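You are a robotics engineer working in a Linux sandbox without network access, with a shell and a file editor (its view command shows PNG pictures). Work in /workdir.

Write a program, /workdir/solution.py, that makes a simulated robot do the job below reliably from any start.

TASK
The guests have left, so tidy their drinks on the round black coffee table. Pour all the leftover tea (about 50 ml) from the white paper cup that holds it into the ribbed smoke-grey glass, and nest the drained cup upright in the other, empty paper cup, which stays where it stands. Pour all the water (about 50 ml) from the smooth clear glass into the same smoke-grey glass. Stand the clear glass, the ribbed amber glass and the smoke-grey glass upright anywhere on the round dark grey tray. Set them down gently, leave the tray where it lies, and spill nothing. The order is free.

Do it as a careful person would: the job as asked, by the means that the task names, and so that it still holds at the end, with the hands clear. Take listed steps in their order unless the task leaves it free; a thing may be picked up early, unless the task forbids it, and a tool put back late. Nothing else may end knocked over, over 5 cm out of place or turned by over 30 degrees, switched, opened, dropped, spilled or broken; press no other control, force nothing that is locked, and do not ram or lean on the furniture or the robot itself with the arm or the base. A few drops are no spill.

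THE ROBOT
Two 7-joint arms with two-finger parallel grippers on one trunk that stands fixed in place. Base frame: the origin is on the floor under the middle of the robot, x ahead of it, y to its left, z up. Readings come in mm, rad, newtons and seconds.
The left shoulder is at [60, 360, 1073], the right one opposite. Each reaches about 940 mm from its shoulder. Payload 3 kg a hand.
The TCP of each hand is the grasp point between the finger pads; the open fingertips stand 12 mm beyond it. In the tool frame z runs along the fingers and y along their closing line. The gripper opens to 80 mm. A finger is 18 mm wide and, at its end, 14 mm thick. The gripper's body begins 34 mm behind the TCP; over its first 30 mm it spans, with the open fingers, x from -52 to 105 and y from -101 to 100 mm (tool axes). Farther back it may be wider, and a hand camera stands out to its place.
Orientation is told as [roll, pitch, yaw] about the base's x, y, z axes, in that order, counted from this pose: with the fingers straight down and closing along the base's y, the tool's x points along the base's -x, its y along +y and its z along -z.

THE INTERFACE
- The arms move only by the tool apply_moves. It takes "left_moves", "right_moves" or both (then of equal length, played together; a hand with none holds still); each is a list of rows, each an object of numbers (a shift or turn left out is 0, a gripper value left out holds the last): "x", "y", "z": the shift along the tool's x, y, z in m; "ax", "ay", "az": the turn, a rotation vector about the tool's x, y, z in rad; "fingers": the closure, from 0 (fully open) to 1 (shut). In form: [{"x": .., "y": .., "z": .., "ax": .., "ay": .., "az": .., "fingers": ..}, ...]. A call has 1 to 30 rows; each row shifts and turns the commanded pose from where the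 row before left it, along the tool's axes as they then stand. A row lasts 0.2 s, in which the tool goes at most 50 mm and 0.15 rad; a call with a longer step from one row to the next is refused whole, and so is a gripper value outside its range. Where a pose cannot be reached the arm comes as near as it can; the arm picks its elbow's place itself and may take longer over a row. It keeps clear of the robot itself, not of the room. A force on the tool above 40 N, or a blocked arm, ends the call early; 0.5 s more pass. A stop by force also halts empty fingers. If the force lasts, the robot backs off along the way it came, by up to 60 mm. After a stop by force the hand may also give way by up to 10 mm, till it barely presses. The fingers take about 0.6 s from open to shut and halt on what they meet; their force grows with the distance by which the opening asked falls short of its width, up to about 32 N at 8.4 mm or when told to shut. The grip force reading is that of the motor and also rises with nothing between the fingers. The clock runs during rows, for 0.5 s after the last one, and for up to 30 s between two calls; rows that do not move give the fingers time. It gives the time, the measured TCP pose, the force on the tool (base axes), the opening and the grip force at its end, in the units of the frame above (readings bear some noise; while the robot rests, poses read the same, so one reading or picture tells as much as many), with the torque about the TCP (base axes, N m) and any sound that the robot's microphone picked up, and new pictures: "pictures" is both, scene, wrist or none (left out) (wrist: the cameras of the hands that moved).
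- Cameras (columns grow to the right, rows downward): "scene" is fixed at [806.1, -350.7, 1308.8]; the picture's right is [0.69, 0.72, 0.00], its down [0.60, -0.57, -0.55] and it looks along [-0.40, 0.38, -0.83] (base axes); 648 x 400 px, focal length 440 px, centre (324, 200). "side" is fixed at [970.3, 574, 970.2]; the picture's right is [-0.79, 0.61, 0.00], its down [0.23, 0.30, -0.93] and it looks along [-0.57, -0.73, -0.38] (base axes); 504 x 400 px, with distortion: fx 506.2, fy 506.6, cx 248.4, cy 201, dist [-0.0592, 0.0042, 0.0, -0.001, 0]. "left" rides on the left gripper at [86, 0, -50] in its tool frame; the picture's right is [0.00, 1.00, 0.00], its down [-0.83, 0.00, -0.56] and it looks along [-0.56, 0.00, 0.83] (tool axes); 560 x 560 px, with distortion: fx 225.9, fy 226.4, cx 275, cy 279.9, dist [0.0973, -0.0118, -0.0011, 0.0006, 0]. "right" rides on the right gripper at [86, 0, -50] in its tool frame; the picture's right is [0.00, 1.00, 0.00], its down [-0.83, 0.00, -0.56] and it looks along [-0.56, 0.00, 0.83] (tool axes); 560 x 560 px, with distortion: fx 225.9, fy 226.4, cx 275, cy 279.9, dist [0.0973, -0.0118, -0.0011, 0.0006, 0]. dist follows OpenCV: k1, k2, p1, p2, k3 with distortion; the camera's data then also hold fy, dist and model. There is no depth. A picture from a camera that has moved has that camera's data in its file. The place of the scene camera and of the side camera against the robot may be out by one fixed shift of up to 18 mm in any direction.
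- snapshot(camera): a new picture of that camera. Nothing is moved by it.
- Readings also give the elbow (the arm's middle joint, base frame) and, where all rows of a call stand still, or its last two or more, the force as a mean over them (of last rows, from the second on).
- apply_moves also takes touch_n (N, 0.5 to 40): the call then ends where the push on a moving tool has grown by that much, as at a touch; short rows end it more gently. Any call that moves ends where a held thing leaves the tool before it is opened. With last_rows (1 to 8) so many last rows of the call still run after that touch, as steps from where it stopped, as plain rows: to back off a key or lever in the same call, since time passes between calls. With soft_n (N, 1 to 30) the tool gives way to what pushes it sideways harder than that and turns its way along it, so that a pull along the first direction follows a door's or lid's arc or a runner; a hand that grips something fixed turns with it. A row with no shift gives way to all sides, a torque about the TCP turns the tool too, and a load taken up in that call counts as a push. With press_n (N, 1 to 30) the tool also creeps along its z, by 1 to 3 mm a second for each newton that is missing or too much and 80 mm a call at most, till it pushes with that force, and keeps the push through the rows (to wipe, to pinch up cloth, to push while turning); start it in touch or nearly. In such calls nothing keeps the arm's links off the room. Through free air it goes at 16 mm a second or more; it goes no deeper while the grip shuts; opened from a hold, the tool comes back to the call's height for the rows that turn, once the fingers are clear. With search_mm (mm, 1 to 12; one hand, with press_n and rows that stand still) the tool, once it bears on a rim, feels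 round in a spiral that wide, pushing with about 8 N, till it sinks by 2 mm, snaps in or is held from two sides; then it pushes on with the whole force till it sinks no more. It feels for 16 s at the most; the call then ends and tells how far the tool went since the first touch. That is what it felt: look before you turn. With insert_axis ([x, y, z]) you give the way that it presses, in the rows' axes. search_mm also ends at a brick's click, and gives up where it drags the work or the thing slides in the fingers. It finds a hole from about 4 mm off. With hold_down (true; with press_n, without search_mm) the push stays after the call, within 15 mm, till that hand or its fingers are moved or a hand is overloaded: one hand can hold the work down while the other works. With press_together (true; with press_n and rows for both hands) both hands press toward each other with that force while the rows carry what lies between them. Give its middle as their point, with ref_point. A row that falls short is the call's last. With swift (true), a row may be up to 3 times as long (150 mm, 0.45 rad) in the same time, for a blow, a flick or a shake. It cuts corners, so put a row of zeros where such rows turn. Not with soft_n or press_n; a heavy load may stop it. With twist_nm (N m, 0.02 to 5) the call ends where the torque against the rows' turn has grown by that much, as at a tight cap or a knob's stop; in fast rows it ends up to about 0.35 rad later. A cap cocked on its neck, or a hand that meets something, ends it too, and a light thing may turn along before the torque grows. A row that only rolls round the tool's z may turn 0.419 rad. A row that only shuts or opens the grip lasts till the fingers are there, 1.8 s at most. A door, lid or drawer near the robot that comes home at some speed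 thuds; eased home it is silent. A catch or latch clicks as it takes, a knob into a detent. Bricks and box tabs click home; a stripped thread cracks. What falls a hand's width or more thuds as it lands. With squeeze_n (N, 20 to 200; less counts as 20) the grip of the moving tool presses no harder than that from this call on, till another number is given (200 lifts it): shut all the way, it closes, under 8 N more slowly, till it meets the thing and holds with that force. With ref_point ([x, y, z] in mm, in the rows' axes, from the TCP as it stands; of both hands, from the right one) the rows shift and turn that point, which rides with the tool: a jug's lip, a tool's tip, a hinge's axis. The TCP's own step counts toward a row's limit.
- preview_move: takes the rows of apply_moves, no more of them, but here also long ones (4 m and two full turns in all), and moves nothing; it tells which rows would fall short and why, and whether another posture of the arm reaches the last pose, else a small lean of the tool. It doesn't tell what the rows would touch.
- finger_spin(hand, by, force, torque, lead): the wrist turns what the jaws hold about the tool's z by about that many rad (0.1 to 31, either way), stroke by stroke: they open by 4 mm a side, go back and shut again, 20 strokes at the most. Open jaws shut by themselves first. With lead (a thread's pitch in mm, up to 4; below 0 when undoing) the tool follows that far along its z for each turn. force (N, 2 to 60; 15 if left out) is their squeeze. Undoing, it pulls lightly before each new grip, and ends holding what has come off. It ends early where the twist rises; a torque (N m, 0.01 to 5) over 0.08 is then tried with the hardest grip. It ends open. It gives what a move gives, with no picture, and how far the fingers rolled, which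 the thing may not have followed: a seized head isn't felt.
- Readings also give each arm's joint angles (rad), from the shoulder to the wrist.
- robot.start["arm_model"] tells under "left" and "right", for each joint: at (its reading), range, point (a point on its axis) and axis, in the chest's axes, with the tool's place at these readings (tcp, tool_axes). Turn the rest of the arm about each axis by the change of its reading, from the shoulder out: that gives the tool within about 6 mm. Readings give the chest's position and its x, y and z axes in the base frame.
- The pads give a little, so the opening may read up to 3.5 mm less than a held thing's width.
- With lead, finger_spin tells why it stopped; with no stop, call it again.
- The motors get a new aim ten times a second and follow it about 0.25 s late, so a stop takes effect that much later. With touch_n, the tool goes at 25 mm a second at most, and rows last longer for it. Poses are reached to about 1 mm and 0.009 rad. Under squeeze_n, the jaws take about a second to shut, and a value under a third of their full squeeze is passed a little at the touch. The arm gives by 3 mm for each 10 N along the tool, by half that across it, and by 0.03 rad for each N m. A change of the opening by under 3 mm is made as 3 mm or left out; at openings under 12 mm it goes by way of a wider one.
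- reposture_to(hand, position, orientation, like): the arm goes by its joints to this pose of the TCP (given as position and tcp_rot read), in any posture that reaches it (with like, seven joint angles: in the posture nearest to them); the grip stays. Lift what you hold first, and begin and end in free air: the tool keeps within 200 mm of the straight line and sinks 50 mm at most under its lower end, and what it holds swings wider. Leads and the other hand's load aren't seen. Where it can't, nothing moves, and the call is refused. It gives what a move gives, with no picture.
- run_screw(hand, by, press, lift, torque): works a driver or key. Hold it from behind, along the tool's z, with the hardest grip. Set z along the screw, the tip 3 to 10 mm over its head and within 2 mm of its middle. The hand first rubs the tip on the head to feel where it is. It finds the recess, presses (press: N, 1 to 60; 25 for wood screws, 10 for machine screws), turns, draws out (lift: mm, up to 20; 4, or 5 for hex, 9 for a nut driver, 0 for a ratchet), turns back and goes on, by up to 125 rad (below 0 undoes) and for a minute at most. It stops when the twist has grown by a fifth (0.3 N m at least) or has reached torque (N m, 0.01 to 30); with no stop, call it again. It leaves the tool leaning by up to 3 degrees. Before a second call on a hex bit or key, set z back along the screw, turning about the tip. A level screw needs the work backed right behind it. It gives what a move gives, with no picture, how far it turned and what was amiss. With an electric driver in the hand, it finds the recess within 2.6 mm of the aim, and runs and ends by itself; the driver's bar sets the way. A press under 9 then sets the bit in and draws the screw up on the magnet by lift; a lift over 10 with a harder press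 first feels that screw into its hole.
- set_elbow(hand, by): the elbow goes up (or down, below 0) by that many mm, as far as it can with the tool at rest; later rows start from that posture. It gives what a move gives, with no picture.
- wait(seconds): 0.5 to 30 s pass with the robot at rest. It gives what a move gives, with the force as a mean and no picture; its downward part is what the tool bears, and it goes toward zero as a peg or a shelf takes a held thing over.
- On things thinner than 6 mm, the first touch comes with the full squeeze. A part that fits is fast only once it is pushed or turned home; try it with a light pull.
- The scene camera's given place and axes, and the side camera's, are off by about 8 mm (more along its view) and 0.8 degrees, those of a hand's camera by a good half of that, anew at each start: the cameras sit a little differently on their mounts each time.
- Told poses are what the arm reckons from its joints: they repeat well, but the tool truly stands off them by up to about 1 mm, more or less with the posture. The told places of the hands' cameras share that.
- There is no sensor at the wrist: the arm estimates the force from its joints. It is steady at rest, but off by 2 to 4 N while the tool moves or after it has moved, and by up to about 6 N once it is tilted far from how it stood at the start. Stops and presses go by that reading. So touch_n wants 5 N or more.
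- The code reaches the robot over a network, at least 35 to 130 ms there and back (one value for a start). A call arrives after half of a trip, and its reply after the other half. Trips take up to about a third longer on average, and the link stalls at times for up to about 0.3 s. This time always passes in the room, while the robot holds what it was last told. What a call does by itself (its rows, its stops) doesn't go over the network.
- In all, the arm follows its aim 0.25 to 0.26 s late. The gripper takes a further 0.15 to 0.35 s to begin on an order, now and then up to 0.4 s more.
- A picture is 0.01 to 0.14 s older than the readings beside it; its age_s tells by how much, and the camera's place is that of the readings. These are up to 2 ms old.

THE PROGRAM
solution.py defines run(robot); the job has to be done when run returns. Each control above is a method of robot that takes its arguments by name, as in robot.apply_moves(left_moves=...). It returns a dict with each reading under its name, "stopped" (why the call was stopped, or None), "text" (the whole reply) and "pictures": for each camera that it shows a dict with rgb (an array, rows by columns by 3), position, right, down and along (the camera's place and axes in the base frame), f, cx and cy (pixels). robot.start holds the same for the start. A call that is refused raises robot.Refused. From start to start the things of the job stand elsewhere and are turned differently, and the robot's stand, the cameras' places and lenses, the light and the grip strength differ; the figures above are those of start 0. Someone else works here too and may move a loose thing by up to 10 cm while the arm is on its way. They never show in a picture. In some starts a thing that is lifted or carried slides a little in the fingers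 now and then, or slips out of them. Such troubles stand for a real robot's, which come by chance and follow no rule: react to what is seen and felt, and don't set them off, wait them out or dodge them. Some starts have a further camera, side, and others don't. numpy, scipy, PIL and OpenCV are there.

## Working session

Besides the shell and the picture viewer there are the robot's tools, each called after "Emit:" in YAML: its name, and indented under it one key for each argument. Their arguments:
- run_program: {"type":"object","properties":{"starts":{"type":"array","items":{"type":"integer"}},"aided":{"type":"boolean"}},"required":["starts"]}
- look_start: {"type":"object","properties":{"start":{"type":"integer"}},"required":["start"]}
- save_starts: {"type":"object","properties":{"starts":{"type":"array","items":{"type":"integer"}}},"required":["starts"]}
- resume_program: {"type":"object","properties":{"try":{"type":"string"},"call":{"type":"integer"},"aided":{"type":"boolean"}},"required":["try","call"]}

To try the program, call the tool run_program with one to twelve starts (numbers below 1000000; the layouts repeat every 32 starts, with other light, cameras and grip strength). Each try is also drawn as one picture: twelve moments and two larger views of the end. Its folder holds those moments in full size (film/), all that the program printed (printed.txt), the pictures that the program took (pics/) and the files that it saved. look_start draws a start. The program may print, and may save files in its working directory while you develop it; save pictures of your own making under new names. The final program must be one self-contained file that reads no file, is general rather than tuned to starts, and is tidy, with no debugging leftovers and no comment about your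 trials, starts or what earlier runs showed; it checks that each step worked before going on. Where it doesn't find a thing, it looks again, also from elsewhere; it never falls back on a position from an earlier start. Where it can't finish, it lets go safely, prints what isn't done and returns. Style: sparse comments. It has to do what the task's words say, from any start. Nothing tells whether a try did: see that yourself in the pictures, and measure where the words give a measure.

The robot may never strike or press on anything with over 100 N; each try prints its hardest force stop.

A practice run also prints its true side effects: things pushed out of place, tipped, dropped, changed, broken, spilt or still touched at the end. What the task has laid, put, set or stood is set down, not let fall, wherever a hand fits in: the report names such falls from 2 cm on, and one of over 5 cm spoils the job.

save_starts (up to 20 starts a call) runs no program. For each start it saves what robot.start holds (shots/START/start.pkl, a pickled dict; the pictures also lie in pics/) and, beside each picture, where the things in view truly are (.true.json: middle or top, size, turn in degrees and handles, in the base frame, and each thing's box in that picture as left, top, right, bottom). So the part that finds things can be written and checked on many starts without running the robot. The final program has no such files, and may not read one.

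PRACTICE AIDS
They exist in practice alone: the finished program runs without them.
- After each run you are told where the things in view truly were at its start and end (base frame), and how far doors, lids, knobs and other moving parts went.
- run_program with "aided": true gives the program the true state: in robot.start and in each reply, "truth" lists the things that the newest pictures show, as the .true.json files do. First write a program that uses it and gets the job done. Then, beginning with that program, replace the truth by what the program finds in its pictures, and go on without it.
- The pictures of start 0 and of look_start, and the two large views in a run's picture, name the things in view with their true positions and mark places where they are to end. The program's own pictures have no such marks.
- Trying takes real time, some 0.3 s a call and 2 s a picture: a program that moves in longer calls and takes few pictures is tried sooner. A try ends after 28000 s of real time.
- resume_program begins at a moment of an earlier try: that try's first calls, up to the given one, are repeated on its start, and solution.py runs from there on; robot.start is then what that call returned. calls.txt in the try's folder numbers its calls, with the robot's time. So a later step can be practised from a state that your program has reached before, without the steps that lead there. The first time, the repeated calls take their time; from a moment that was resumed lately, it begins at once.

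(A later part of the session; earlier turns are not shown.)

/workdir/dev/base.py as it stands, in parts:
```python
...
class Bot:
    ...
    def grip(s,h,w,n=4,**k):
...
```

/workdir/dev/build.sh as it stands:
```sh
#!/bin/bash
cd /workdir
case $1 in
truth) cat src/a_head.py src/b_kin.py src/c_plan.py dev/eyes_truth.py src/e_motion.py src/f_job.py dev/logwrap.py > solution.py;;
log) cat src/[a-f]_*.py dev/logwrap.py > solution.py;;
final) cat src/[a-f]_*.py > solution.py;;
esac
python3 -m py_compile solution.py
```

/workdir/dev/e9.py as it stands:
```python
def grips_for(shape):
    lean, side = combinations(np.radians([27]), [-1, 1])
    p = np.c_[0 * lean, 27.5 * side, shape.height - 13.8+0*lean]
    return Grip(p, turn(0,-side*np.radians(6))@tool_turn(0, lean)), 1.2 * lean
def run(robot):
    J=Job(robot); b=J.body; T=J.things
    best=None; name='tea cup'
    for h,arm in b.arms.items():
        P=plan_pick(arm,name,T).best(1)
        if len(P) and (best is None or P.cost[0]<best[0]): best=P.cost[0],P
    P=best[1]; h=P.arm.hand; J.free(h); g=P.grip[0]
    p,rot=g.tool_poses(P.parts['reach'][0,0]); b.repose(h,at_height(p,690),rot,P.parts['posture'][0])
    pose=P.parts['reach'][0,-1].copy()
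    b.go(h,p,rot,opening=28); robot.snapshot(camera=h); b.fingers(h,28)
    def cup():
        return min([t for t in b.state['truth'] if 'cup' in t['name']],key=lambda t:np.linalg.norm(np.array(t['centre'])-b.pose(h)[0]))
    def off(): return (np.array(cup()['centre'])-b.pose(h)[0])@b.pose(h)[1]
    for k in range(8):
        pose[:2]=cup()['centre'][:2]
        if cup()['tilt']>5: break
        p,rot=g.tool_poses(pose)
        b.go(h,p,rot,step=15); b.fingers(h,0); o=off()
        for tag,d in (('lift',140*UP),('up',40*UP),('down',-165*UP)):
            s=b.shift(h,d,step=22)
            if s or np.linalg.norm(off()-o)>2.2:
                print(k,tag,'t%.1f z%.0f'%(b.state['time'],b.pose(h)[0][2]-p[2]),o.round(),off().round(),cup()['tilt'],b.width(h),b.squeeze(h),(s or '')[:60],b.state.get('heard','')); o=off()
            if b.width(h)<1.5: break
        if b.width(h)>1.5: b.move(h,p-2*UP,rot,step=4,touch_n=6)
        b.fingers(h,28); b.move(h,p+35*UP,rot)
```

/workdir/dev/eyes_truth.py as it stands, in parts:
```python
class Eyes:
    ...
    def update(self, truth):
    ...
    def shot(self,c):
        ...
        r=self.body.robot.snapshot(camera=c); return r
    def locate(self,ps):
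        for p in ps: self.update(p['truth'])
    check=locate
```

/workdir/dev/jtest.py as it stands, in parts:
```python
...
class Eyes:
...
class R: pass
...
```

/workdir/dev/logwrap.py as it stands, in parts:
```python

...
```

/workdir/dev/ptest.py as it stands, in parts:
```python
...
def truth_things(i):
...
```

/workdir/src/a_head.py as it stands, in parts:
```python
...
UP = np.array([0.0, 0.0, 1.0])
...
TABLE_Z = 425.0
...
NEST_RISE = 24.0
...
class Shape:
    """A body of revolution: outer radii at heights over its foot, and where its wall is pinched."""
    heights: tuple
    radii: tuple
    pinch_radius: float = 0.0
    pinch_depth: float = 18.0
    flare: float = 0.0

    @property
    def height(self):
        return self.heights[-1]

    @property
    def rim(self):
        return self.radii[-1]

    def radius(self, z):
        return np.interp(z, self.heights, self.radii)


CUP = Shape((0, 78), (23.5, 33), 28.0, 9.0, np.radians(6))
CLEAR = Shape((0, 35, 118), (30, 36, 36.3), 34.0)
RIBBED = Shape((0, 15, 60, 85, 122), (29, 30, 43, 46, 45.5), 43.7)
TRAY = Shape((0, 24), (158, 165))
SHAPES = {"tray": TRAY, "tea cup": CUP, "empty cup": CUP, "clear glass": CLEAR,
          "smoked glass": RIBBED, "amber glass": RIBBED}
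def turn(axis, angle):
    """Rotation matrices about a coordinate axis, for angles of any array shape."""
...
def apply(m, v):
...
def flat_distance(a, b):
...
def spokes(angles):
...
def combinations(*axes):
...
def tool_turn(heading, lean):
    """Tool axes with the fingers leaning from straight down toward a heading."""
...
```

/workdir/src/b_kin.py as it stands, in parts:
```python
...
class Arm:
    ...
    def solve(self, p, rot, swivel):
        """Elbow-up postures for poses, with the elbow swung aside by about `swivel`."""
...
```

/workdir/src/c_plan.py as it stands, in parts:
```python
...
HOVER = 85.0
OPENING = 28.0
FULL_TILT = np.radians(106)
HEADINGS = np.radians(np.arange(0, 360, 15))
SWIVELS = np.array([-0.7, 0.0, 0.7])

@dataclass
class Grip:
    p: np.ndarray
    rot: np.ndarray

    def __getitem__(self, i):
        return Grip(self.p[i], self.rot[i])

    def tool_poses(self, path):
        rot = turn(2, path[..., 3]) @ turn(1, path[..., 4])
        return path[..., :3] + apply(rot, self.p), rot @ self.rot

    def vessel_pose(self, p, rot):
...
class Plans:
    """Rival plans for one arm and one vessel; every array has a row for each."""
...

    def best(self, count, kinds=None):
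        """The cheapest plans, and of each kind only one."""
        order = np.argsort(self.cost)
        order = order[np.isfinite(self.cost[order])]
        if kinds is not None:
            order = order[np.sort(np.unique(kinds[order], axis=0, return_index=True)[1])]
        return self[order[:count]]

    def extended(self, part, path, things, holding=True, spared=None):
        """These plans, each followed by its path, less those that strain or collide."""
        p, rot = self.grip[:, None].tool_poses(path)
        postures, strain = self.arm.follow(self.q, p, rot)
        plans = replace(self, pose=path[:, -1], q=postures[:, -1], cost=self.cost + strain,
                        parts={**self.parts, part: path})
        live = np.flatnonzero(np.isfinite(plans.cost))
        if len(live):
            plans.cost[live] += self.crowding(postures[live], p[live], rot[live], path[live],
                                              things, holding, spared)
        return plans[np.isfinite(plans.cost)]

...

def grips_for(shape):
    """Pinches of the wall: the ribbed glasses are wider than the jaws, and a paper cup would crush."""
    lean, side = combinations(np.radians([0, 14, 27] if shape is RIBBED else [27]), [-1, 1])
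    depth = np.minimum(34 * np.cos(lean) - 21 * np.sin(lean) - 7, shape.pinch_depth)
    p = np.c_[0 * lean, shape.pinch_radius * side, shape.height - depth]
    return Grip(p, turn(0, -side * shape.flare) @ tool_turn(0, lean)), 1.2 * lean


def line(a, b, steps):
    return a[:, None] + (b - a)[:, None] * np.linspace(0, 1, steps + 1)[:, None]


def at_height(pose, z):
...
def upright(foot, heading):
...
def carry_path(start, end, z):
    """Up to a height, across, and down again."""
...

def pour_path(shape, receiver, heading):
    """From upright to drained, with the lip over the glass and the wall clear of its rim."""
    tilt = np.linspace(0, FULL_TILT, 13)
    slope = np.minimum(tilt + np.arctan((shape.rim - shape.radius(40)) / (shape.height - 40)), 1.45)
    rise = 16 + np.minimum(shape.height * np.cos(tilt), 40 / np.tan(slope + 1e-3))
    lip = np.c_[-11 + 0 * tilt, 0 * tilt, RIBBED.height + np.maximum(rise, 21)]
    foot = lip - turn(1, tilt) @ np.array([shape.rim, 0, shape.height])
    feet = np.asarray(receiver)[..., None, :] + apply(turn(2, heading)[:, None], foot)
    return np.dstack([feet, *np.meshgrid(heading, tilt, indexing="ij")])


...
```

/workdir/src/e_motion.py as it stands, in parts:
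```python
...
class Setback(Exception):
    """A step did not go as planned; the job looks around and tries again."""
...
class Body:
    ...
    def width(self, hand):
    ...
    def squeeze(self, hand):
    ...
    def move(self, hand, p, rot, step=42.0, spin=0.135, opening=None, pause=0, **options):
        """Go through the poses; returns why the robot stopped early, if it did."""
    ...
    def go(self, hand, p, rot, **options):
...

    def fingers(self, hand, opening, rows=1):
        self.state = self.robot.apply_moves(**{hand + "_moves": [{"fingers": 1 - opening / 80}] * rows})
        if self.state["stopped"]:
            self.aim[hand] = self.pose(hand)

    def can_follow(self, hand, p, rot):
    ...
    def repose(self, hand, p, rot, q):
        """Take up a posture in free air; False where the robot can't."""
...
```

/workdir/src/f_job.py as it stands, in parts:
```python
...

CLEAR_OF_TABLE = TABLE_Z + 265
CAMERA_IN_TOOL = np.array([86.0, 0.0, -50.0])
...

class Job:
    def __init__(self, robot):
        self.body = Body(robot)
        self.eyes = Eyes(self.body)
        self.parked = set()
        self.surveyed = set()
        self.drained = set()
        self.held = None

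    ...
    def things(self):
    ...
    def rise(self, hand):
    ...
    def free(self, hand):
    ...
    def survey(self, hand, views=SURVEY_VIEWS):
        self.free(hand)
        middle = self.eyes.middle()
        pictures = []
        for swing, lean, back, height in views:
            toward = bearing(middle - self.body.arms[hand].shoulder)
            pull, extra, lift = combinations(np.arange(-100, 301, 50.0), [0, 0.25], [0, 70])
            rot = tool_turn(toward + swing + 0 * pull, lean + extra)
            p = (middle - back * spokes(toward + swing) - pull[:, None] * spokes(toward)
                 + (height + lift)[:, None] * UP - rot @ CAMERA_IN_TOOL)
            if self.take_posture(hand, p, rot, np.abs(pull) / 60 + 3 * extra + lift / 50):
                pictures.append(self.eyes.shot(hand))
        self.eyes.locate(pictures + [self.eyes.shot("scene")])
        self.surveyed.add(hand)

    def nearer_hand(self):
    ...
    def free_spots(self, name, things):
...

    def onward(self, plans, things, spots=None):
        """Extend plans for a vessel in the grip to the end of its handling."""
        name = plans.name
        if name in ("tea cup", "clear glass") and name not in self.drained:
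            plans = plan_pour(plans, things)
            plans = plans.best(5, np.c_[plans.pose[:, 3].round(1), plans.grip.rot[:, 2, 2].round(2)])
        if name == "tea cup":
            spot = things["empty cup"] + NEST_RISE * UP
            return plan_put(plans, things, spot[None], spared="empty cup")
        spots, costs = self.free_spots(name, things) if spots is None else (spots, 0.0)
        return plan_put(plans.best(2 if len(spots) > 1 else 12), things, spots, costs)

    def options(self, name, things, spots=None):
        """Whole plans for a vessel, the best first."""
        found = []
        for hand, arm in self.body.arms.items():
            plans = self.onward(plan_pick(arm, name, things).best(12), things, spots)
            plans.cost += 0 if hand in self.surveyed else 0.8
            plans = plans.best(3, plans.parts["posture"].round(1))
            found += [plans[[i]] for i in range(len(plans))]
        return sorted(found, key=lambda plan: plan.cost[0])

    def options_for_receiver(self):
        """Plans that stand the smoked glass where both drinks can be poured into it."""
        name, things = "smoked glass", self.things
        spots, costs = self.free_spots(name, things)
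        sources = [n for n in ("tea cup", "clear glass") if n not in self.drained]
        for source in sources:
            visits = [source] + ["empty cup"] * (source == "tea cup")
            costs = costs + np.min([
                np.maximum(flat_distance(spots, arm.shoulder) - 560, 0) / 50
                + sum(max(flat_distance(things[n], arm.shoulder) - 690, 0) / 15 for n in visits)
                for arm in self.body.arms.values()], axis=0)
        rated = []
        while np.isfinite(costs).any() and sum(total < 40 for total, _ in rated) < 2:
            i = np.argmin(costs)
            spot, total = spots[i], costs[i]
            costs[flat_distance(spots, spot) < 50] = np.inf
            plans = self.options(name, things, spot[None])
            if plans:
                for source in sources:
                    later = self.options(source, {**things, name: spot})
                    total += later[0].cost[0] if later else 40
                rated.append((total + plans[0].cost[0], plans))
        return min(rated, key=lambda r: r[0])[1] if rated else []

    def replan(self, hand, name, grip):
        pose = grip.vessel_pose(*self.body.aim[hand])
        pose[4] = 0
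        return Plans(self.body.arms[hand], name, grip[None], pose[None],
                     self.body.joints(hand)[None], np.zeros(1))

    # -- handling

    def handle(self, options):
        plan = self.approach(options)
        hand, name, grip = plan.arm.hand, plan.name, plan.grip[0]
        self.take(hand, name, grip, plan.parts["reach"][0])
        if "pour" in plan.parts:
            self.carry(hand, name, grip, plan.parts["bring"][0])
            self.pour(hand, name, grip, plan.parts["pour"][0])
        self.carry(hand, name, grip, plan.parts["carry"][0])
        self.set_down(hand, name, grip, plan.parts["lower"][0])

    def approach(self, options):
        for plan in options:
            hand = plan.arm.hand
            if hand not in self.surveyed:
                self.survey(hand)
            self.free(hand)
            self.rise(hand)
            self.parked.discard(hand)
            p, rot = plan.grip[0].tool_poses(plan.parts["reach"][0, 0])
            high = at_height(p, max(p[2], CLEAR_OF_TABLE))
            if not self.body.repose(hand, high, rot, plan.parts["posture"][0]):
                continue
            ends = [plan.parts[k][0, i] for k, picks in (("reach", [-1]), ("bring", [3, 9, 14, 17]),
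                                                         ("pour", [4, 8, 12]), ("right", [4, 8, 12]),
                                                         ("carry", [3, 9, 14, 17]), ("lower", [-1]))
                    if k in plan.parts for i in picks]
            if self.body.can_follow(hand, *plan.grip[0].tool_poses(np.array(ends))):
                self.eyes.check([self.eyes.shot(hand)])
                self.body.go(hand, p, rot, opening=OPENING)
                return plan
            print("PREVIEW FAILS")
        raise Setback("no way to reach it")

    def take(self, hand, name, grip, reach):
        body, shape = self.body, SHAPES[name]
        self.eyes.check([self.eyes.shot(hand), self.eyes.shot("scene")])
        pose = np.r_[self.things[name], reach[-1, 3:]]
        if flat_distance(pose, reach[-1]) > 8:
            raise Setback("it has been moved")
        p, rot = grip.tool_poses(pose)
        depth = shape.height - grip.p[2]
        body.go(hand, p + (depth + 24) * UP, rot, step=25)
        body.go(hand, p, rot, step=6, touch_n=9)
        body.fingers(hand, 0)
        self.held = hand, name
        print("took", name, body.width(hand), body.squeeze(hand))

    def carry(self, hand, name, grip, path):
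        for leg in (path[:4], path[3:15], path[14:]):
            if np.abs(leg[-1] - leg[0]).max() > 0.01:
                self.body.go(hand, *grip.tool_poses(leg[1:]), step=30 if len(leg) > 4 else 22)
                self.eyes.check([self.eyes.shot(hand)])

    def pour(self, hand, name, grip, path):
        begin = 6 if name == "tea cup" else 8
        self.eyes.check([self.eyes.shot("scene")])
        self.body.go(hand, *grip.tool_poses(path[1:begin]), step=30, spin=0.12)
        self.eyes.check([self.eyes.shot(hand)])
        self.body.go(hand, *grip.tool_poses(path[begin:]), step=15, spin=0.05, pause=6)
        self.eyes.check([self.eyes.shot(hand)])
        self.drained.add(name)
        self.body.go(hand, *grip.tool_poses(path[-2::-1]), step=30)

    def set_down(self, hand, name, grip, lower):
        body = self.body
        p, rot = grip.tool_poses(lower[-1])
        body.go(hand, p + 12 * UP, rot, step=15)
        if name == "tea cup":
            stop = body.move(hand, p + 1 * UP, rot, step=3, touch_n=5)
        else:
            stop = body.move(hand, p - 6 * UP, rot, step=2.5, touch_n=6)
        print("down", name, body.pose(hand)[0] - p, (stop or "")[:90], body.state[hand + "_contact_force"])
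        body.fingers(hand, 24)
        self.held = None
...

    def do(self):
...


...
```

Emit:
run_program:
  starts: [1,3,6,10,2,4,5,7]
  aided: true

```text
start 1: the program ran to its end; ended at 114 s after 69 calls; force stops 0; side effects: none; picture: runs/019_start1/film.png
truly, at the start (base frame, mm): used paper cup middle [475.0, -130.0, 464.0], turned -90.0 degrees; used smoked glass middle [438.0, -10.0, 486.0], turned -90.0 degrees; used paper cup middle [567.0, -160.0, 464.0], turned -90.0 degrees; used clear glass middle [432.0, 100.0, 484.0], turned -90.0 degrees; round tray middle [675.0, 50.0, 437.0], turned -90.0 degrees; used amber glass middle [503.0, 210.0, 486.0], turned -90.0 degrees
truly, at the end (base frame, mm): used paper cup middle [473.0, -120.0, 464.0], turned -56.0 degrees; used smoked glass middle [438.0, -10.0, 486.0], turned -90.0 degrees; used paper cup middle [567.0, -160.0, 464.0], turned -90.0 degrees; used clear glass middle [432.0, 100.0, 484.0], turned -90.0 degrees; round tray middle [675.0, 50.0, 437.0], turned -90.0 degrees; used amber glass middle [503.0, 210.0, 486.0], turned -90.0 degrees; round coffee table middle [610.0, 40.0, 212.0], turned -90.0 degrees
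0 lift t16.0 z140 [ 11. -26.  25.] [ 13. -25.  31.] 2 4.8 29.7

start 3: the program ran to its end; ended at 111 s after 69 calls; force stops 0; side effects: none; picture: runs/019_start3/film.png
truly, at the start (base frame, mm): used paper cup middle [344.0, 57.0, 464.0], turned -180.0 degrees; used smoked glass middle [464.0, 94.0, 486.0], turned -180.0 degrees; used paper cup middle [314.0, -35.0, 464.0], turned -180.0 degrees; used clear glass middle [574.0, 100.0, 484.0], turned -180.0 degrees; round tray middle [524.0, -143.0, 437.0], turned -180.0 degrees; used amber glass middle [684.0, 29.0, 486.0], turned -180.0 degrees
truly, at the end (base frame, mm): used paper cup middle [335.0, 48.0, 464.0], turned 145.0 degrees; used smoked glass middle [464.0, 94.0, 486.0], turned 180.0 degrees; used paper cup middle [314.0, -35.0, 464.0], turned 180.0 degrees; used clear glass middle [574.0, 100.0, 484.0], turned 180.0 degrees; round tray middle [524.0, -143.0, 437.0], turned 180.0 degrees; used amber glass middle [684.0, 29.0, 486.0], turned 180.0 degrees; round coffee table middle [514.0, -78.0, 212.0], turned 180.0 degrees
2 lift t40.5 z140 [11. 26. 25.] [12. 25. 29.] 2 4.7 43.9  
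3 lift t52.6 z141 [11. 25. 25.] [13. 25. 28.] 2 4.7 43.8

start 6: the program ran to its end; ended at 111 s after 69 calls; force stops 0; side effects: none; picture: runs/019_start6/film.png
truly, at the start (base frame, mm): used paper cup middle [383.0, 107.0, 464.0], turned -180.0 degrees; used smoked glass middle [503.0, 144.0, 486.0], turned -180.0 degrees; used paper cup middle [353.0, 15.0, 464.0], turned -180.0 degrees; used clear glass middle [613.0, 150.0, 484.0], turned -180.0 degrees; round tray middle [563.0, -93.0, 437.0], turned -180.0 degrees; used amber glass middle [723.0, 79.0, 486.0], turned -180.0 degrees
truly, at the end (base frame, mm): used paper cup middle [379.0, 97.0, 464.0], turned 160.0 degrees; used smoked glass middle [503.0, 144.0, 486.0], turned 180.0 degrees; used paper cup middle [353.0, 15.0, 464.0], turned 180.0 degrees; used clear glass middle [613.0, 150.0, 484.0], turned 180.0 degrees; round tray middle [563.0, -93.0, 437.0], turned 180.0 degrees; used amber glass middle [723.0, 79.0, 486.0], turned 180.0 degrees; round coffee table middle [553.0, -28.0, 212.0], turned 180.0 degrees

start 10: the program ran to its end; ended at 110 s after 69 calls; force stops 0; side effects: none; picture: runs/019_start10/film.png
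truly, at the start (base frame, mm): used paper cup middle [691.0, -107.0, 464.0], turned 0.0 degrees; used smoked glass middle [571.0, -144.0, 486.0], turned 0.0 degrees; used paper cup middle [721.0, -15.0, 464.0], turned 0.0 degrees; used clear glass middle [461.0, -150.0, 484.0], turned 0.0 degrees; round tray middle [511.0, 93.0, 437.0], turned 0.0 degrees; used amber glass middle [351.0, -79.0, 486.0], turned 0.0 degrees
truly, at the end (base frame, mm): used paper cup middle [701.0, -102.0, 464.0], turned -20.0 degrees; used smoked glass middle [571.0, -144.0, 486.0], turned 0.0 degrees; used paper cup middle [721.0, -15.0, 464.0], turned 0.0 degrees; used clear glass middle [461.0, -150.0, 484.0], turned 0.0 degrees; round tray middle [511.0, 93.0, 437.0], turned 0.0 degrees; used amber glass middle [351.0, -79.0, 486.0], turned 0.0 degrees; round coffee table middle [521.0, 28.0, 212.0], turned 0.0 degrees

start 2: the program ran to its end; ended at 112 s after 69 calls; force stops 0; side effects: none; picture: runs/019_start2/film.png
truly, at the start (base frame, mm): used paper cup middle [370.0, -42.0, 464.0], turned 180.0 degrees; used smoked glass middle [490.0, -5.0, 486.0], turned 180.0 degrees; used paper cup middle [340.0, -135.0, 464.0], turned 180.0 degrees; used clear glass middle [600.0, 0.0, 484.0], turned 180.0 degrees; round tray middle [550.0, -242.0, 437.0], turned 180.0 degrees; used amber glass middle [710.0, -70.0, 486.0], turned 180.0 degrees
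truly, at the end (base frame, mm): used paper cup middle [369.0, -48.0, 464.0], turned 153.0 degrees; used smoked glass middle [490.0, -5.0, 486.0], turned 180.0 degrees; used paper cup middle [340.0, -135.0, 464.0], turned 180.0 degrees; used clear glass middle [600.0, 0.0, 484.0], turned 180.0 degrees; round tray middle [550.0, -242.0, 437.0], turned 180.0 degrees; used amber glass middle [710.0, -70.0, 486.0], turned 180.0 degrees; round coffee table middle [540.0, -177.0, 212.0], turned 180.0 degrees

start 4: the program ran to its end; ended at 118 s after 69 calls; force stops 0; side effects: none; picture: runs/019_start4/film.png
truly, at the start (base frame, mm): used paper cup middle [370.0, 289.0, 464.0], turned -180.0 degrees; used smoked glass middle [490.0, 326.0, 486.0], turned -180.0 degrees; used paper cup middle [340.0, 197.0, 464.0], turned -180.0 degrees; used clear glass middle [600.0, 332.0, 484.0], turned -180.0 degrees; round tray middle [550.0, 89.0, 437.0], turned -180.0 degrees; used amber glass middle [710.0, 261.0, 486.0], turned -180.0 degrees
truly, at the end (base frame, mm): used paper cup middle [367.0, 284.0, 464.0], turned 164.0 degrees; used smoked glass middle [490.0, 326.0, 486.0], turned 180.0 degrees; used paper cup middle [340.0, 197.0, 464.0], turned 180.0 degrees; used clear glass middle [600.0, 332.0, 484.0], turned 180.0 degrees; round tray middle [550.0, 89.0, 437.0], turned 180.0 degrees; used amber glass middle [710.0, 261.0, 486.0], turned 180.0 degrees; round coffee table middle [540.0, 154.0, 212.0], turned 180.0 degrees

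start 5: the program ran to its end; ended at 109 s after 69 calls; force stops 0; side effects: spilled 10 ml or g; something was spilt; picture: runs/019_start5/film.png
truly, at the start (base frame, mm): used paper cup middle [357.0, 157.0, 464.0], turned -180.0 degrees; used smoked glass middle [477.0, 194.0, 486.0], turned -180.0 degrees; used paper cup middle [327.0, 65.0, 464.0], turned -180.0 degrees; used clear glass middle [599.0, 174.0, 484.0], turned 92.0 degrees; round tray middle [537.0, -43.0, 437.0], turned -180.0 degrees; used amber glass middle [697.0, 129.0, 486.0], turned -180.0 degrees
truly, at the end (base frame, mm): used paper cup middle [352.0, 150.0, 464.0], turned 155.0 degrees; used smoked glass middle [477.0, 194.0, 486.0], turned 180.0 degrees; used paper cup middle [327.0, 64.0, 464.0], turned -180.0 degrees; used clear glass middle [599.0, 174.0, 484.0], turned 92.0 degrees; round tray middle [537.0, -43.0, 437.0], turned 180.0 degrees; used amber glass middle [697.0, 129.0, 486.0], turned 180.0 degrees; round coffee table middle [527.0, 22.0, 212.0], turned 180.0 degrees
5 lift t77.2 z140 [12. 26. 25.] [17. 25. 34.] 2 4.6 31.9

start 7: the program ran to its end; ended at 115 s after 69 calls; force stops 0; side effects: none; picture: runs/019_start7/film.png
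truly, at the start (base frame, mm): used paper cup middle [370.0, -10.0, 464.0], turned 180.0 degrees; used smoked glass middle [490.0, 27.0, 486.0], turned 180.0 degrees; used paper cup middle [340.0, -103.0, 464.0], turned 180.0 degrees; used clear glass middle [598.0, 9.0, 484.0], turned 5.0 degrees; round tray middle [550.0, -210.0, 437.0], turned 180.0 degrees; used amber glass middle [710.0, -38.0, 486.0], turned 180.0 degrees
truly, at the end (base frame, mm): used paper cup middle [363.0, -20.0, 464.0], turned 149.0 degrees; used smoked glass middle [490.0, 27.0, 486.0], turned 180.0 degrees; used paper cup middle [340.0, -103.0, 464.0], turned 180.0 degrees; used clear glass middle [598.0, 9.0, 484.0], turned 5.0 degrees; round tray middle [550.0, -210.0, 437.0], turned 180.0 degrees; used amber glass middle [710.0, -38.0, 486.0], turned 180.0 degrees; round coffee table middle [540.0, -145.0, 212.0], turned 180.0 degrees
1 lift t28.4 z141 [12. 26. 26.] [13. 25. 30.] 2 4.7 32.7  
2 up t42.6 z180 [12. 25. 24.] [10. 25. 26.] 4 4.9 32.9
```

```bash
cd /workdir; sed -i 's/np.radians(\[27\])/np.radians([0])/; s/shape.height - 13.8/shape.height - 17/; s/27.5 \* side/27.2 * side/; s/range(8)/range(18)/; s/(("lift",140\*UP).*/XX/' dev/e9.py; python3 - <<'E'
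s=open('/workdir/dev/e9.py').read()
s=s.replace("(('lift',140*UP),('up',40*UP),('down',-165*UP))","(('lift',120*UP),('down',-108*UP))")
s=s.replace("b.fingers(h,0); o=off()","b.state=robot.apply_moves(**{h+'_moves':[{'fingers':1}]},squeeze_n=20); o=off()")
s=s.replace("b.fingers(h,28); b.move(h,p+35*UP,rot)","b.fingers(h,28)")
open('/workdir/dev/e9.py','w').write(s)
E
cat src/a_head.py src/b_kin.py src/c_plan.py dev/eyes_truth.py src/e_motion.py src/f_job.py dev/e9.py > solution.py
```

```text
(no output)
```

Emit:
run_program:
  starts: [1,3,6,5,7]
  aided: true

```text
start 1: the program ran to its end; ended at 197 s after 113 calls; force stops 0; side effects: none; picture: runs/020_start1/film.png
truly, at the start (base frame, mm): used paper cup middle [475.0, -130.0, 464.0], turned -90.0 degrees; used smoked glass middle [438.0, -10.0, 486.0], turned -90.0 degrees; used paper cup middle [567.0, -160.0, 464.0], turned -90.0 degrees; used clear glass middle [432.0, 100.0, 484.0], turned -90.0 degrees; round tray middle [675.0, 50.0, 437.0], turned -90.0 degrees; used amber glass middle [503.0, 210.0, 486.0], turned -90.0 degrees
truly, at the end (base frame, mm): used paper cup middle [478.0, -128.0, 464.0], turned -92.0 degrees; used smoked glass middle [438.0, -10.0, 486.0], turned -90.0 degrees; used paper cup middle [567.0, -160.0, 464.0], turned -90.0 degrees; used clear glass middle [432.0, 100.0, 484.0], turned -90.0 degrees; round tray middle [675.0, 50.0, 437.0], turned -90.0 degrees; used amber glass middle [503.0, 210.0, 486.0], turned -90.0 degrees; round coffee table middle [610.0, 40.0, 212.0], turned -90.0 degrees
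6 lift t77.7 z120 [  0. -26.  24.] [  0. -25.  29.] 2 4.8 18.4

start 3: the program ran to its end; ended at 198 s after 113 calls; force stops 0; side effects: none; picture: runs/020_start3/film.png
truly, at the start (base frame, mm): used paper cup middle [344.0, 57.0, 464.0], turned -180.0 degrees; used smoked glass middle [464.0, 94.0, 486.0], turned -180.0 degrees; used paper cup middle [314.0, -35.0, 464.0], turned -180.0 degrees; used clear glass middle [574.0, 100.0, 484.0], turned -180.0 degrees; round tray middle [524.0, -143.0, 437.0], turned -180.0 degrees; used amber glass middle [684.0, 29.0, 486.0], turned -180.0 degrees
truly, at the end (base frame, mm): used paper cup middle [346.0, 60.0, 464.0], turned 174.0 degrees; used smoked glass middle [464.0, 94.0, 486.0], turned 180.0 degrees; used paper cup middle [314.0, -35.0, 464.0], turned 180.0 degrees; used clear glass middle [574.0, 100.0, 484.0], turned 180.0 degrees; round tray middle [524.0, -143.0, 437.0], turned 180.0 degrees; used amber glass middle [684.0, 29.0, 486.0], turned 180.0 degrees; round coffee table middle [514.0, -78.0, 212.0], turned 180.0 degrees

start 6: the program ran to its end; ended at 177 s after 113 calls; force stops 0; side effects: none; picture: runs/020_start6/film.png
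truly, at the start (base frame, mm): used paper cup middle [383.0, 107.0, 464.0], turned -180.0 degrees; used smoked glass middle [503.0, 144.0, 486.0], turned -180.0 degrees; used paper cup middle [353.0, 15.0, 464.0], turned -180.0 degrees; used clear glass middle [613.0, 150.0, 484.0], turned -180.0 degrees; round tray middle [563.0, -93.0, 437.0], turned -180.0 degrees; used amber glass middle [723.0, 79.0, 486.0], turned -180.0 degrees
truly, at the end (base frame, mm): used paper cup middle [389.0, 103.0, 464.0], turned -180.0 degrees; used smoked glass middle [503.0, 145.0, 486.0], turned 180.0 degrees; used paper cup middle [353.0, 15.0, 464.0], turned 180.0 degrees; used clear glass middle [613.0, 150.0, 484.0], turned 180.0 degrees; round tray middle [563.0, -93.0, 437.0], turned 180.0 degrees; used amber glass middle [723.0, 79.0, 486.0], turned 180.0 degrees; round coffee table middle [553.0, -28.0, 212.0], turned 180.0 degrees
1 lift t22.7 z120 [ -0. -25.  25.] [  0. -25.  28.] 2 4.6 24.2  
9 lift t97.8 z120 [  0. -25.  25.] [ -0. -26.  27.] 1 4.6 24.0

start 5: the program ran to its end; ended at 188 s after 113 calls; force stops 0; side effects: something was spilt; picture: runs/020_start5/film.png
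truly, at the start (base frame, mm): used paper cup middle [357.0, 157.0, 464.0], turned -180.0 degrees; used smoked glass middle [477.0, 194.0, 486.0], turned -180.0 degrees; used paper cup middle [327.0, 65.0, 464.0], turned -180.0 degrees; used clear glass middle [599.0, 174.0, 484.0], turned 92.0 degrees; round tray middle [537.0, -43.0, 437.0], turned -180.0 degrees; used amber glass middle [697.0, 129.0, 486.0], turned -180.0 degrees
truly, at the end (base frame, mm): used paper cup middle [356.0, 147.0, 464.0], turned 173.0 degrees; used smoked glass middle [477.0, 194.0, 486.0], turned -180.0 degrees; used paper cup middle [327.0, 65.0, 464.0], turned -180.0 degrees; used clear glass middle [599.0, 174.0, 484.0], turned 92.0 degrees; round tray middle [537.0, -43.0, 437.0], turned -180.0 degrees; used amber glass middle [697.0, 129.0, 486.0], turned -180.0 degrees; round coffee table middle [527.0, 22.0, 212.0], turned -180.0 degrees
1 lift t24.4 z119 [  0. -27.  25.] [  0. -26.  28.] 1 4.6 20.4  
3 lift t44.5 z119 [  1. -26.  25.] [ -0. -26.  28.] 1 4.6 19.0  
7 lift t84.5 z119 [  1. -26.  24.] [  0. -26.  31.] 1 4.6 19.0  
16 lift t173.0 z120 [ -1. -26.  24.] [ -0. -26.  28.] 2 4.6 19.5  
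17 lift t183.0 z120 [ -1. -26.  25.] [ -0. -26.  29.] 2 4.6 19.0

start 7: the program ran to its end; ended at 197 s after 113 calls; force stops 0; side effects: something was spilt; picture: runs/020_start7/film.png
truly, at the start (base frame, mm): used paper cup middle [370.0, -10.0, 464.0], turned 180.0 degrees; used smoked glass middle [490.0, 27.0, 486.0], turned 180.0 degrees; used paper cup middle [340.0, -103.0, 464.0], turned 180.0 degrees; used clear glass middle [598.0, 9.0, 484.0], turned 5.0 degrees; round tray middle [550.0, -210.0, 437.0], turned 180.0 degrees; used amber glass middle [710.0, -38.0, 486.0], turned 180.0 degrees
truly, at the end (base frame, mm): used paper cup middle [373.0, -17.0, 464.0], turned 176.0 degrees; used smoked glass middle [490.0, 27.0, 486.0], turned 180.0 degrees; used paper cup middle [340.0, -103.0, 464.0], turned 180.0 degrees; used clear glass middle [598.0, 9.0, 484.0], turned 5.0 degrees; round tray middle [550.0, -210.0, 437.0], turned 180.0 degrees; used amber glass middle [710.0, -38.0, 486.0], turned 180.0 degrees; round coffee table middle [540.0, -145.0, 212.0], turned 180.0 degrees
3 lift t45.9 z119 [ -1. -26.  23.] [ -1. -26.  26.] 2 4.7 19.5  
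8 lift t99.3 z119 [ -0. -26.  24.] [  0. -25.  27.] 2 4.7 19.8
```

```bash
cd /workdir; python3 - <<'E'
s=open('src/a_head.py').read()
s=s.replace('''    """A body of revolution: outer radii at heights over its foot, and where its wall is pinched."""
    heights: tuple
    radii: tuple
    pinch_radius: float = 0.0
    pinch_depth: float = 18.0
    flare: float = 0.0
''','''    """A body of revolution: outer radii at heights over its foot, and the wall under its rim."""
    heights: tuple
    radii: tuple
    wall_radius: float = 0.0
    flare: float = 0.0
''')
s=s.replace("(23.5, 33), 28.0, 9.0, np.radians(6))","(23.5, 33), 27.2, np.radians(6))")
open('src/a_head.py','w').write(s)

s=open('src/c_plan.py').read()
a=s.index('def grips_for'); b=s.index('def line(')
s=s[:a]+'''def grips_for(shape):
    """Pinches of the wall: ribbed glasses are wider than the jaws, and a paper cup would crush."""
    lean, side = combinations(LEANS, [-1, 1])
    depth = np.minimum(34 * np.cos(lean) - 21 * np.sin(lean) - 7, 15 if shape is CUP else 19)
    p = np.c_[0 * lean, shape.wall_radius * side, shape.height - depth]
    return Grip(p, turn(0, -side * shape.flare) @ tool_turn(0, lean)), 3.5 * lean


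'''+s[b:]
s=s.replace("OPENING = 28.0\n","OPENING = 30.0\nOVER_ALL = TABLE_Z + 155\nLEANS = np.radians([0, 14, 27])\n")
s=s.replace('''    def tool_poses(self, path):''','''    @property
    def lean(self):
        return np.arcsin(self.rot[..., 0, 2])

    def tool_poses(self, path):''')
a=s.index('def pour_path')
s=s[:a]+'''def beside(pose, grip):
    """Aside from a pose, so that the hand's camera sees past the vessel to what is under it."""
    offset = -np.sign(grip.p[:, 1:2]) * 90 * spokes(pose[:, 3] + np.pi / 2)
    return at_height(pose + np.c_[offset, 0 * offset[:, :2]], OVER_ALL)


def pour_path(shape, receiver, heading, lean):
    """From upright to drained, with the lip over the glass, and wall and palm clear of its rim."""
    tilt = np.linspace(0, FULL_TILT - shape.flare, 13)
    slope = np.minimum(tilt + np.arctan((shape.rim - shape.radius(40)) / (shape.height - 40)), 1.45)
    for_wall = 17 + np.minimum((shape.height + 8) * np.cos(tilt), 44 / np.tan(slope + 1e-3))
    for_palm = 21 + 34 * np.maximum(tilt - lean[:, None] - 1.35, 0)
    lip = (RIBBED.height + np.maximum(for_wall, for_palm))[..., None] * UP - [10, 0, 0]
    foot = lip - turn(1, tilt) @ np.array([shape.rim, 0, shape.height])
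    feet = receiver + apply(turn(2, heading)[:, None], foot)
    return np.dstack([feet, *np.meshgrid(heading, tilt, indexing="ij")])


def plan_pick(arm, name, things):
    grips, costs = grips_for(SHAPES[name])
    kind, heading, swivel = combinations(np.arange(len(costs)), HEADINGS, SWIVELS)
    pose = upright(things[name], heading)
    hover = at_height(pose, pose[:, 2] + HOVER)
    q, reached = arm.solve(*grips[kind].tool_poses(hover), swivel)
    plans = Plans(arm, name, grips[kind], hover, q, costs[kind] + 0.2 * np.abs(swivel), {"posture": q})
    return plans[reached].extended("reach", line(hover, pose, 4)[reached], things, holding=False)


def plan_pour(plans, things):
    index, swing = combinations(np.arange(len(plans)), np.radians(np.arange(-160, 161, 20)))
    plans = plans[index]
    plans.parts["pour"] = pour_path(SHAPES[plans.name], things["smoked glass"],
                                    plans.pose[:, 3] + swing, plans.grip.lean)
    plans = plans.within_reach(plans.parts["pour"][:, -1])
    look = beside(plans.parts["pour"][:, 0], plans.grip)
    plans = plans.extended("bring", carry_path(plans.pose, look, OVER_ALL), things)
    plans = plans.extended("close in", line(plans.pose, plans.parts["pour"][:, 0], 2), things)
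    plans = plans.extended("pour", plans.parts["pour"], things)
    return plans.extended("right", plans.parts["pour"][:, ::-1], things)


def plan_nest(plans, things):
    index, swing = combinations(np.arange(len(plans)), np.radians(np.arange(-150, 151, 15)))
    plans = plans[index]
    end = upright(things["empty cup"] + NEST_RISE * UP, plans.pose[:, 3] + swing)
    plans.parts["lower"] = line(at_height(end, OVER_ALL), end, 5)
    plans = plans.within_reach(end)
    look = beside(plans.parts["lower"][:, 0], plans.grip)
    plans = plans.extended("carry", carry_path(plans.pose, look, OVER_ALL), things)
    plans = plans.extended("over", line(plans.pose, plans.parts["lower"][:, 0], 2), things)
    return plan_release(plans, things, "empty cup")


def plan_stand(plans, things, spots, spot_costs=0.0):
    """Stand the vessel at one of the spots, by a low way if one is free."""
    swings = np.radians(np.arange(-150, 151, 30 if len(spots) > 1 else 15))
    index, spot, swing, high = combinations(np.arange(len(plans)), np.arange(len(spots)), swings, [0, 1])
    plans = plans[index]
    plans.cost += np.broadcast_to(spot_costs, len(spots))[spot] + 0.6 * high
    end = upright(spots[spot], plans.pose[:, 3] + swing)
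    over = at_height(end, TABLE_Z + TRAY.height + 22)
    plans.parts["carry"] = carry_path(plans.pose, over, np.where(high, OVER_ALL, over[:, 2]))
    plans.parts["lower"] = line(over, end, 3)
    plans = plans.within_reach(end)
    return plan_release(plans.extended("carry", plans.parts["carry"], things), things)


def plan_release(plans, things, spared=None):
    plans = plans.extended("lower", plans.parts["lower"], things, spared=spared)
    leave = line(plans.pose, at_height(plans.pose, plans.pose[:, 2] + HOVER), 3)
    return plans.extended("leave", leave, things, holding=False, spared=spared)


'''
s=s.replace('''    def extended(self''','''    def within_reach(self, pose):
        p, rot = self.grip.tool_poses(pose)
        return self[np.linalg.norm(p - 207 * rot[:, :, 2] - self.arm.shoulder, axis=1) < 785]

    def extended(self''')
s=s.replace('''    def best(self, count, kinds=None):
        """The cheapest plans, and of each kind only one."""
        order = np.argsort(self.cost)
        order = order[np.isfinite(self.cost[order])]
        if kinds is not None:
            order = order[np.sort(np.unique(kinds[order], axis=0, return_index=True)[1])]
        return self[order[:count]]
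''','''    def best(self, count, kinds=None):
        """The cheapest plans, and of each kind only one."""
        order = np.argsort(self.cost)
        if kinds is not None:
            order = order[np.sort(np.unique(kinds[order], axis=0, return_index=True)[1])]
        return self[order[:count]]

    def best_of_each_lean(self, count, kinds=None):
        ranked = self.best(len(self), kinds)
        same = np.isclose(ranked.grip.lean[:, None], ranked.grip.lean)
        return ranked[np.tril(same).sum(1) <= count]
''')
open('src/c_plan.py','w').write(s)

s=open('src/f_job.py').read()
a=s.index('    def onward'); b=s.index('    def options_for_receiver')
s=s[:a]+'''    def onward(self, plans, things, spots=None):
        """Extend plans for a vessel in the grip to the end of its handling."""
        name = plans.name
        if name in POURED and name not in self.drained:
            plans = plan_pour(plans, things)
            plans = plans.best_of_each_lean(3, np.c_[plans.pose[:, 3], plans.grip.lean].round(1))
        if name == "tea cup":
            return plan_nest(plans, things)
        spots, costs = self.free_spots(name, things) if spots is None else (spots, 0.0)
        return plan_stand(plans.best(2 if len(spots) > 1 else 18), things, spots, costs)

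    def options(self, name, things, spots=None):
        """Whole plans for a vessel, the best first."""
        found = []
        for hand, arm in self.body.arms.items():
            plans = self.onward(plan_pick(arm, name, things).best_of_each_lean(8), things, spots)
            plans.cost += 0 if hand in self.surveyed else 0.8
            plans = plans.best(3, plans.parts["posture"].round(1))
            found += [plans[[i]] for i in range(len(plans))]
        return sorted(found, key=lambda plan: plan.cost[0])

'''+s[b:]
s=s.replace('CLEAR_OF_TABLE = ','POURED = ("tea cup", "clear glass")\nCLEAR_OF_TABLE = ')
open('src/f_job.py','w').write(s)
E
export OMP_NUM_THREADS=1; (python3 dev/jtest.py $(seq 0 15) > /tmp/a.txt & python3 dev/jtest.py $(seq 16 31) > /tmp/b.txt; wait); cat /tmp/a.txt /tmp/b.txt
```

```text
0 ['smo l 0.9 l0', 'tea l 1.5 l6', 'cle l 3.7 l14', 'amb r 1.0 l0'] 11.0
1 ['smo l 0.9 l0', 'tea l 4.1 l15', 'cle l 3.0 l14', 'amb r 2.0 l0'] 8.0
2 ['smo r 0.9 l0', 'tea r 1.3 l6', 'cle r 2.4 l14', 'amb r 1.1 l0'] 9.2
3 ['smo l 0.9 l0', 'tea r 3.0 l6', 'cle r 2.5 l14', 'amb l 0.3 l0'] 11.2
4 ['smo l 0.9 l0', 'tea l 1.6 l6', 'cle l 2.4 l14', 'amb l 0.1 l0'] 7.2
5 ['smo l 0.9 l0', 'tea l 2.9 l28', 'cle l 2.4 l14', 'amb l 0.2 l0'] 10.9
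6 ['smo l 0.9 l0', 'tea l 1.8 l6', 'cle l 2.6 l14', 'amb l 2.1 l0'] 10.8
7 ['smo r 0.9 l0', 'tea r 1.3 l6', 'cle r 2.4 l14', 'amb r 1.0 l0'] 10.3
8 ['smo l 0.9 l0', 'tea l 2.1 l6', 'cle r 3.4 l14', 'amb r 1.0 l0'] 10.7
9 ['smo l 0.9 l0', 'tea l 1.8 l6', 'cle l 2.4 l14', 'amb l 0.1 l0'] 9.2
10 ['smo r 1.1 l0', 'tea r 6.7 l15', 'cle r 3.3 l14', 'amb r 1.3 l0'] 9.8
11 ['smo l 0.9 l0', 'tea l 1.7 l6', 'cle l 2.7 l14', 'amb l 3.4 l0'] 8.1
12 ['smo l 0.9 l0', 'tea l 1.9 l6', 'cle r 3.8 l14', 'amb l 1.4 l0'] 10.9
13 ['smo l 0.9 l0', 'tea l 1.5 l6', 'cle l 2.6 l14', 'amb l 0.4 l0'] 8.0
14 ['smo l 0.9 l0', 'tea l 1.9 l6', 'cle l 3.1 l14', 'amb l 0.3 l0'] 11.2
15 ['smo l 0.9 l0', 'tea l 1.6 l6', 'cle l 4.2 l0', 'amb l 1.0 l0'] 10.2
16 ['smo l 0.9 l0', 'tea l 1.6 l6', 'cle l 2.4 l14', 'amb l 0.1 l0'] 9.6
17 ['smo l 0.9 l0', 'tea l 1.4 l6', 'cle l 2.5 l14', 'amb l 0.4 l0'] 7.5
18 ['smo l 0.9 l0', 'tea r 2.4 l6', 'cle r 2.6 l14', 'amb l 0.6 l0'] 11.0
19 ['smo l 0.9 l0', 'tea l 1.5 l6', 'cle l 2.5 l14', 'amb l 0.1 l0'] 9.2
20 ['smo l 0.9 l0', 'tea l 1.5 l6', 'cle l 2.9 l14', 'amb r 1.0 l0'] 11.4
21 ['smo l 0.9 l0', 'tea l 2.6 l6', 'cle l 2.6 l14', 'amb l 2.1 l0'] 11.6
22 ['smo l 0.9 l0', 'tea l 3.6 l28', 'cle l 2.9 l14', 'amb l 0.1 l0'] 12.1
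23 ['smo l 0.9 l0', 'tea r 2.2 l6', 'cle r 2.8 l14', 'amb l 0.8 l0'] 11.4
24 ['smo l 0.9 l0', 'tea l 1.5 l6', 'cle l 2.4 l14', 'amb l 0.3 l0'] 10.7
25 ['smo r 0.9 l0', 'tea r 1.4 l6', 'cle r 2.4 l14', 'amb r 1.0 l0'] 7.6
26 ['smo l 1.0 l0', 'tea l 2.7 l15', 'cle l 3.5 l14', 'amb l 1.0 l0'] 8.7
27 ['smo r 0.9 l0', 'tea r 1.5 l6', 'cle r 2.6 l14', 'amb l 2.0 l0'] 10.9
28 ['smo l 0.9 l0', 'tea l 1.6 l6', 'cle l 2.5 l14', 'amb l 0.1 l0'] 9.4
29 ['smo r 1.2 l0', 'tea r 1.3 l6', 'cle r 2.4 l14', 'amb r 1.3 l0'] 10.4
30 ['smo l 0.9 l0', 'tea l 1.6 l6', 'cle l 3.2 l14', 'amb r 1.0 l0'] 10.9
31 ['smo r 0.9 l0', 'tea r 1.3 l6', 'cle r 2.4 l14', 'amb r 1.3 l0'] 9.4
```

```bash
cd /workdir; python3 - <<'E'
s=open('src/f_job.py').read()
a=s.index('    def replan(')
s=s[:a]+'''    # -- handling

    def approach(self, options):
        for plan in options:
            hand = plan.arm.hand
            if hand not in self.surveyed:
                self.survey(hand)
            self.free(hand)
            self.rise(hand)
            self.parked.discard(hand)
            p, rot = plan.grip[0].tool_poses(plan.parts["reach"][0, 0])
            if self.body.repose(hand, at_height(p, max(p[2], CLEAR_OF_TABLE)), rot, plan.parts["posture"][0]):
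                route = np.vstack([path[0, ::-3][::-1] for part, path in plan.parts.items() if part != "posture"])
                if self.body.can_follow(hand, *plan.grip[0].tool_poses(route)):
                    return plan
                print("PREVIEW FAILS")
        raise Setback("no way to reach it")

    def sight(self, hand, name, pose):
        """The pose, set right by a new look at the thing that stands there."""
        if not self.eyes.confirm(name, self.eyes.shot(hand), self.held):
            raise Setback(f"the {name} is not where it was")
        return np.r_[self.things[name][:2], pose[2:]]

    def take(self, plan):
        body, hand, name, grip = self.body, plan.arm.hand, plan.name, plan.grip[0]
        pose = plan.parts["reach"][0, -1]
        for height in (HOVER, SHAPES[name].height - grip.p[2] + 27):
            pose = self.sight(hand, name, pose)
            body.go(hand, *grip.tool_poses(at_height(pose, pose[2] + height)), step=30, opening=OPENING)
        pose = self.sight(hand, name, pose)
        body.go(hand, *grip.tool_poses(pose), step=6, touch_n=9)
        body.fingers(hand, 0, squeeze_n=20 if SHAPES[name] is CUP else 200)
        self.held = Held(hand, name, grip, pose[:3])
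        print("took", name, body.width(hand), body.squeeze(hand))
        self.check_hold()

    def check_hold(self):
        if not 1.8 < self.body.width(self.held.hand) < 10:
            raise Setback(f"the {self.held.name} is not between the fingers")

    def carry(self, path, **options):
        self.body.go(self.held.hand, *self.held.grip.tool_poses(path), **options)
        self.check_hold()

    def travel(self, path):
        """Follow a carry path, and see how the vessel then sits in the fingers."""
        here = self.held.grip.vessel_pose(*self.body.aim[self.held.hand])
        for leg, step in ((at_height(here, path[3, 2])[None], 22), (path[4:15], 30), (path[15:], 22)):
            if np.abs(leg[-1] - here)[:3].max() > 3 or len(leg) > 3:
                self.carry(leg, step=step)
                self.eyes.shot(self.held.hand)
                here = leg[-1]

    def aimed_at(self, name, path, planned):
        """The path, shifted by as much as the thing is now seen off its planned place."""
        shift = self.sight(self.held.hand, name, path[0])[:2] - planned[name][:2]
        return path + np.r_[shift, 0, 0, 0]

    def pour(self, plan, planned):
        self.travel(plan.parts["bring"][0])
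        path = self.aimed_at("smoked glass", plan.parts["pour"][0], planned)
        dry = 6 if plan.name == "tea cup" else 7
        self.carry(path[0], step=25)
        self.carry(path[1:dry], step=30, spin=0.1)
        self.carry(path[dry:], step=15, spin=0.05, pause=6)
        self.eyes.shot(self.held.hand)
        self.drained.add(plan.name)
        self.carry(path[-2::-1], step=30)

    def put(self, plan, planned):
        body, hand, name, grip = self.body, self.held.hand, self.held.name, self.held.grip
        self.travel(plan.parts["carry"][0])
        lower = plan.parts["lower"][0]
        if "over" in plan.parts:
            lower = self.aimed_at("empty cup", lower, planned)
            self.carry(lower[0], step=25)
            self.carry(at_height(lower[-1], TABLE_Z + CUP.height + 16), step=20)
        p, rot = grip.tool_poses(lower[-1])
        body.go(hand, p + 20 * UP, rot, step=6, touch_n=6)
        stop = body.move(hand, p - 6 * UP, rot, step=2.5, touch_n=5.5)
        print("down", name, (body.pose(hand)[0] - p).round(1), (stop or "")[:30], body.state[hand + "_contact_force"])
        body.fingers(hand, 24)
        self.held = None
        self.things[name] = lower[-1, :3]
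        body.go(hand, body.aim[hand][0] + HOVER * UP, rot, step=25)
        self.sight(hand, name, lower[-1])

    def do(self):
        self.survey(self.nearer_hand())
        for name in ("smoked glass", "tea cup", "clear glass", "amber glass"):
            for attempt in range(3):
                planned = dict(self.things)
                options = self.options_for_receiver() if name == "smoked glass" else self.options(name, self.things)
                try:
                    plan = self.approach(options)
                    print("PLAN", name, plan.arm.hand, plan.cost.round(1), np.degrees(plan.grip.lean).round())
                    self.take(plan)
                    if "pour" in plan.parts:
                        self.pour(plan, planned)
                    self.put(plan, planned)
                    break
                except Setback as why:
                    print("SETBACK", name, why)
                    if self.held:
                        hand = self.held.hand
                        self.eyes.shot("scene"); self.eyes.shot(hand)
                        self.body.fingers(hand, 30); self.held = None
                        self.rise(hand)
                    self.survey(self.nearer_hand())
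        self.survey(self.nearer_hand())


def run(robot):
    job = Job(robot)
    job.do()
'''
s=s.replace("self.eyes.locate(pictures + [self.eyes.shot(\"scene\")])","self.eyes.find_all(pictures + [self.eyes.shot(\"scene\")])")
s=s.replace('''class Job:''','''@dataclass
class Held:
    hand: str
    name: str
    grip: Grip
    origin: np.ndarray


class Job:''')
open('src/f_job.py','w').write(s)
s=open('src/e_motion.py').read()
s=s.replace('''    def fingers(self, hand, opening, rows=1):
        self.state = self.robot.apply_moves(**{hand + "_moves": [{"fingers": 1 - opening / 80}] * rows})''','''    def fingers(self, hand, opening, **options):
        self.state = self.robot.apply_moves(**{hand + "_moves": [{"fingers": 1 - opening / 80}]}, **options)''')
open('src/e_motion.py','w').write(s)
s=open('dev/eyes_truth.py').read()
s=s.replace('''    def locate(self,ps):
        for p in ps: self.update(p['truth'])
    check=locate
''','''    def find_all(self,ps):
        for p in ps: self.update(p['truth'])
    def confirm(self,name,p,held):
        old=self.things[name]; self.update(p['truth']); d=flat_distance(old,self.things[name])
        if d>5: print('MOVED',name,old,self.things[name])
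        return d<12
''')
open('dev/eyes_truth.py','w').write(s)
E
dev/build.sh truth; python3 - <<'E'
import sys; sys.argv=['x']
exec(open('/workdir/dev/jtest.py').read())
r=R(); r.start=pickle.load(open(f'/workdir/shots/0/start.pkl','rb')); J=Job(r); J.things.update(truth_things(0))
for n in ('tea cup','clear glass'):
    plan=J.options(n,J.things)[0]; print({k:v.shape for k,v in plan.parts.items()})
E
```

```text
{'posture': (1, 7), 'reach': (1, 5, 5), 'pour': (1, 13, 5), 'bring': (1, 18, 5), 'close in': (1, 3, 5), 'right': (1, 13, 5), 'lower': (1, 6, 5), 'carry': (1, 18, 5), 'over': (1, 3, 5), 'leave': (1, 4, 5)}
{'posture': (1, 7), 'reach': (1, 5, 5), 'pour': (1, 13, 5), 'bring': (1, 18, 5), 'close in': (1, 3, 5), 'right': (1, 13, 5), 'carry': (1, 18, 5), 'lower': (1, 4, 5), 'leave': (1, 4, 5)}
```

```bash
cd /workdir; python3 - <<'E'
s=open('src/c_plan.py').read()
s=s.replace('''        plans = replace(self, pose=path[:, -1], q=postures[:, -1], cost=self.cost + strain,
                        parts={**self.parts, part: path})
''','''        earlier = {k: v for k, v in self.parts.items() if k != part}
        plans = replace(self, pose=path[:, -1], q=postures[:, -1], cost=self.cost + strain,
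                        parts={**earlier, part: path})
''')
open('src/c_plan.py','w').write(s)
s=open('src/f_job.py').read()
s=s.replace("path[0, ::-3][::-1]","path[0, ::-4][::-1]")
open('src/f_job.py','w').write(s)
E
dev/build.sh truth
```

```text
(no output)
```

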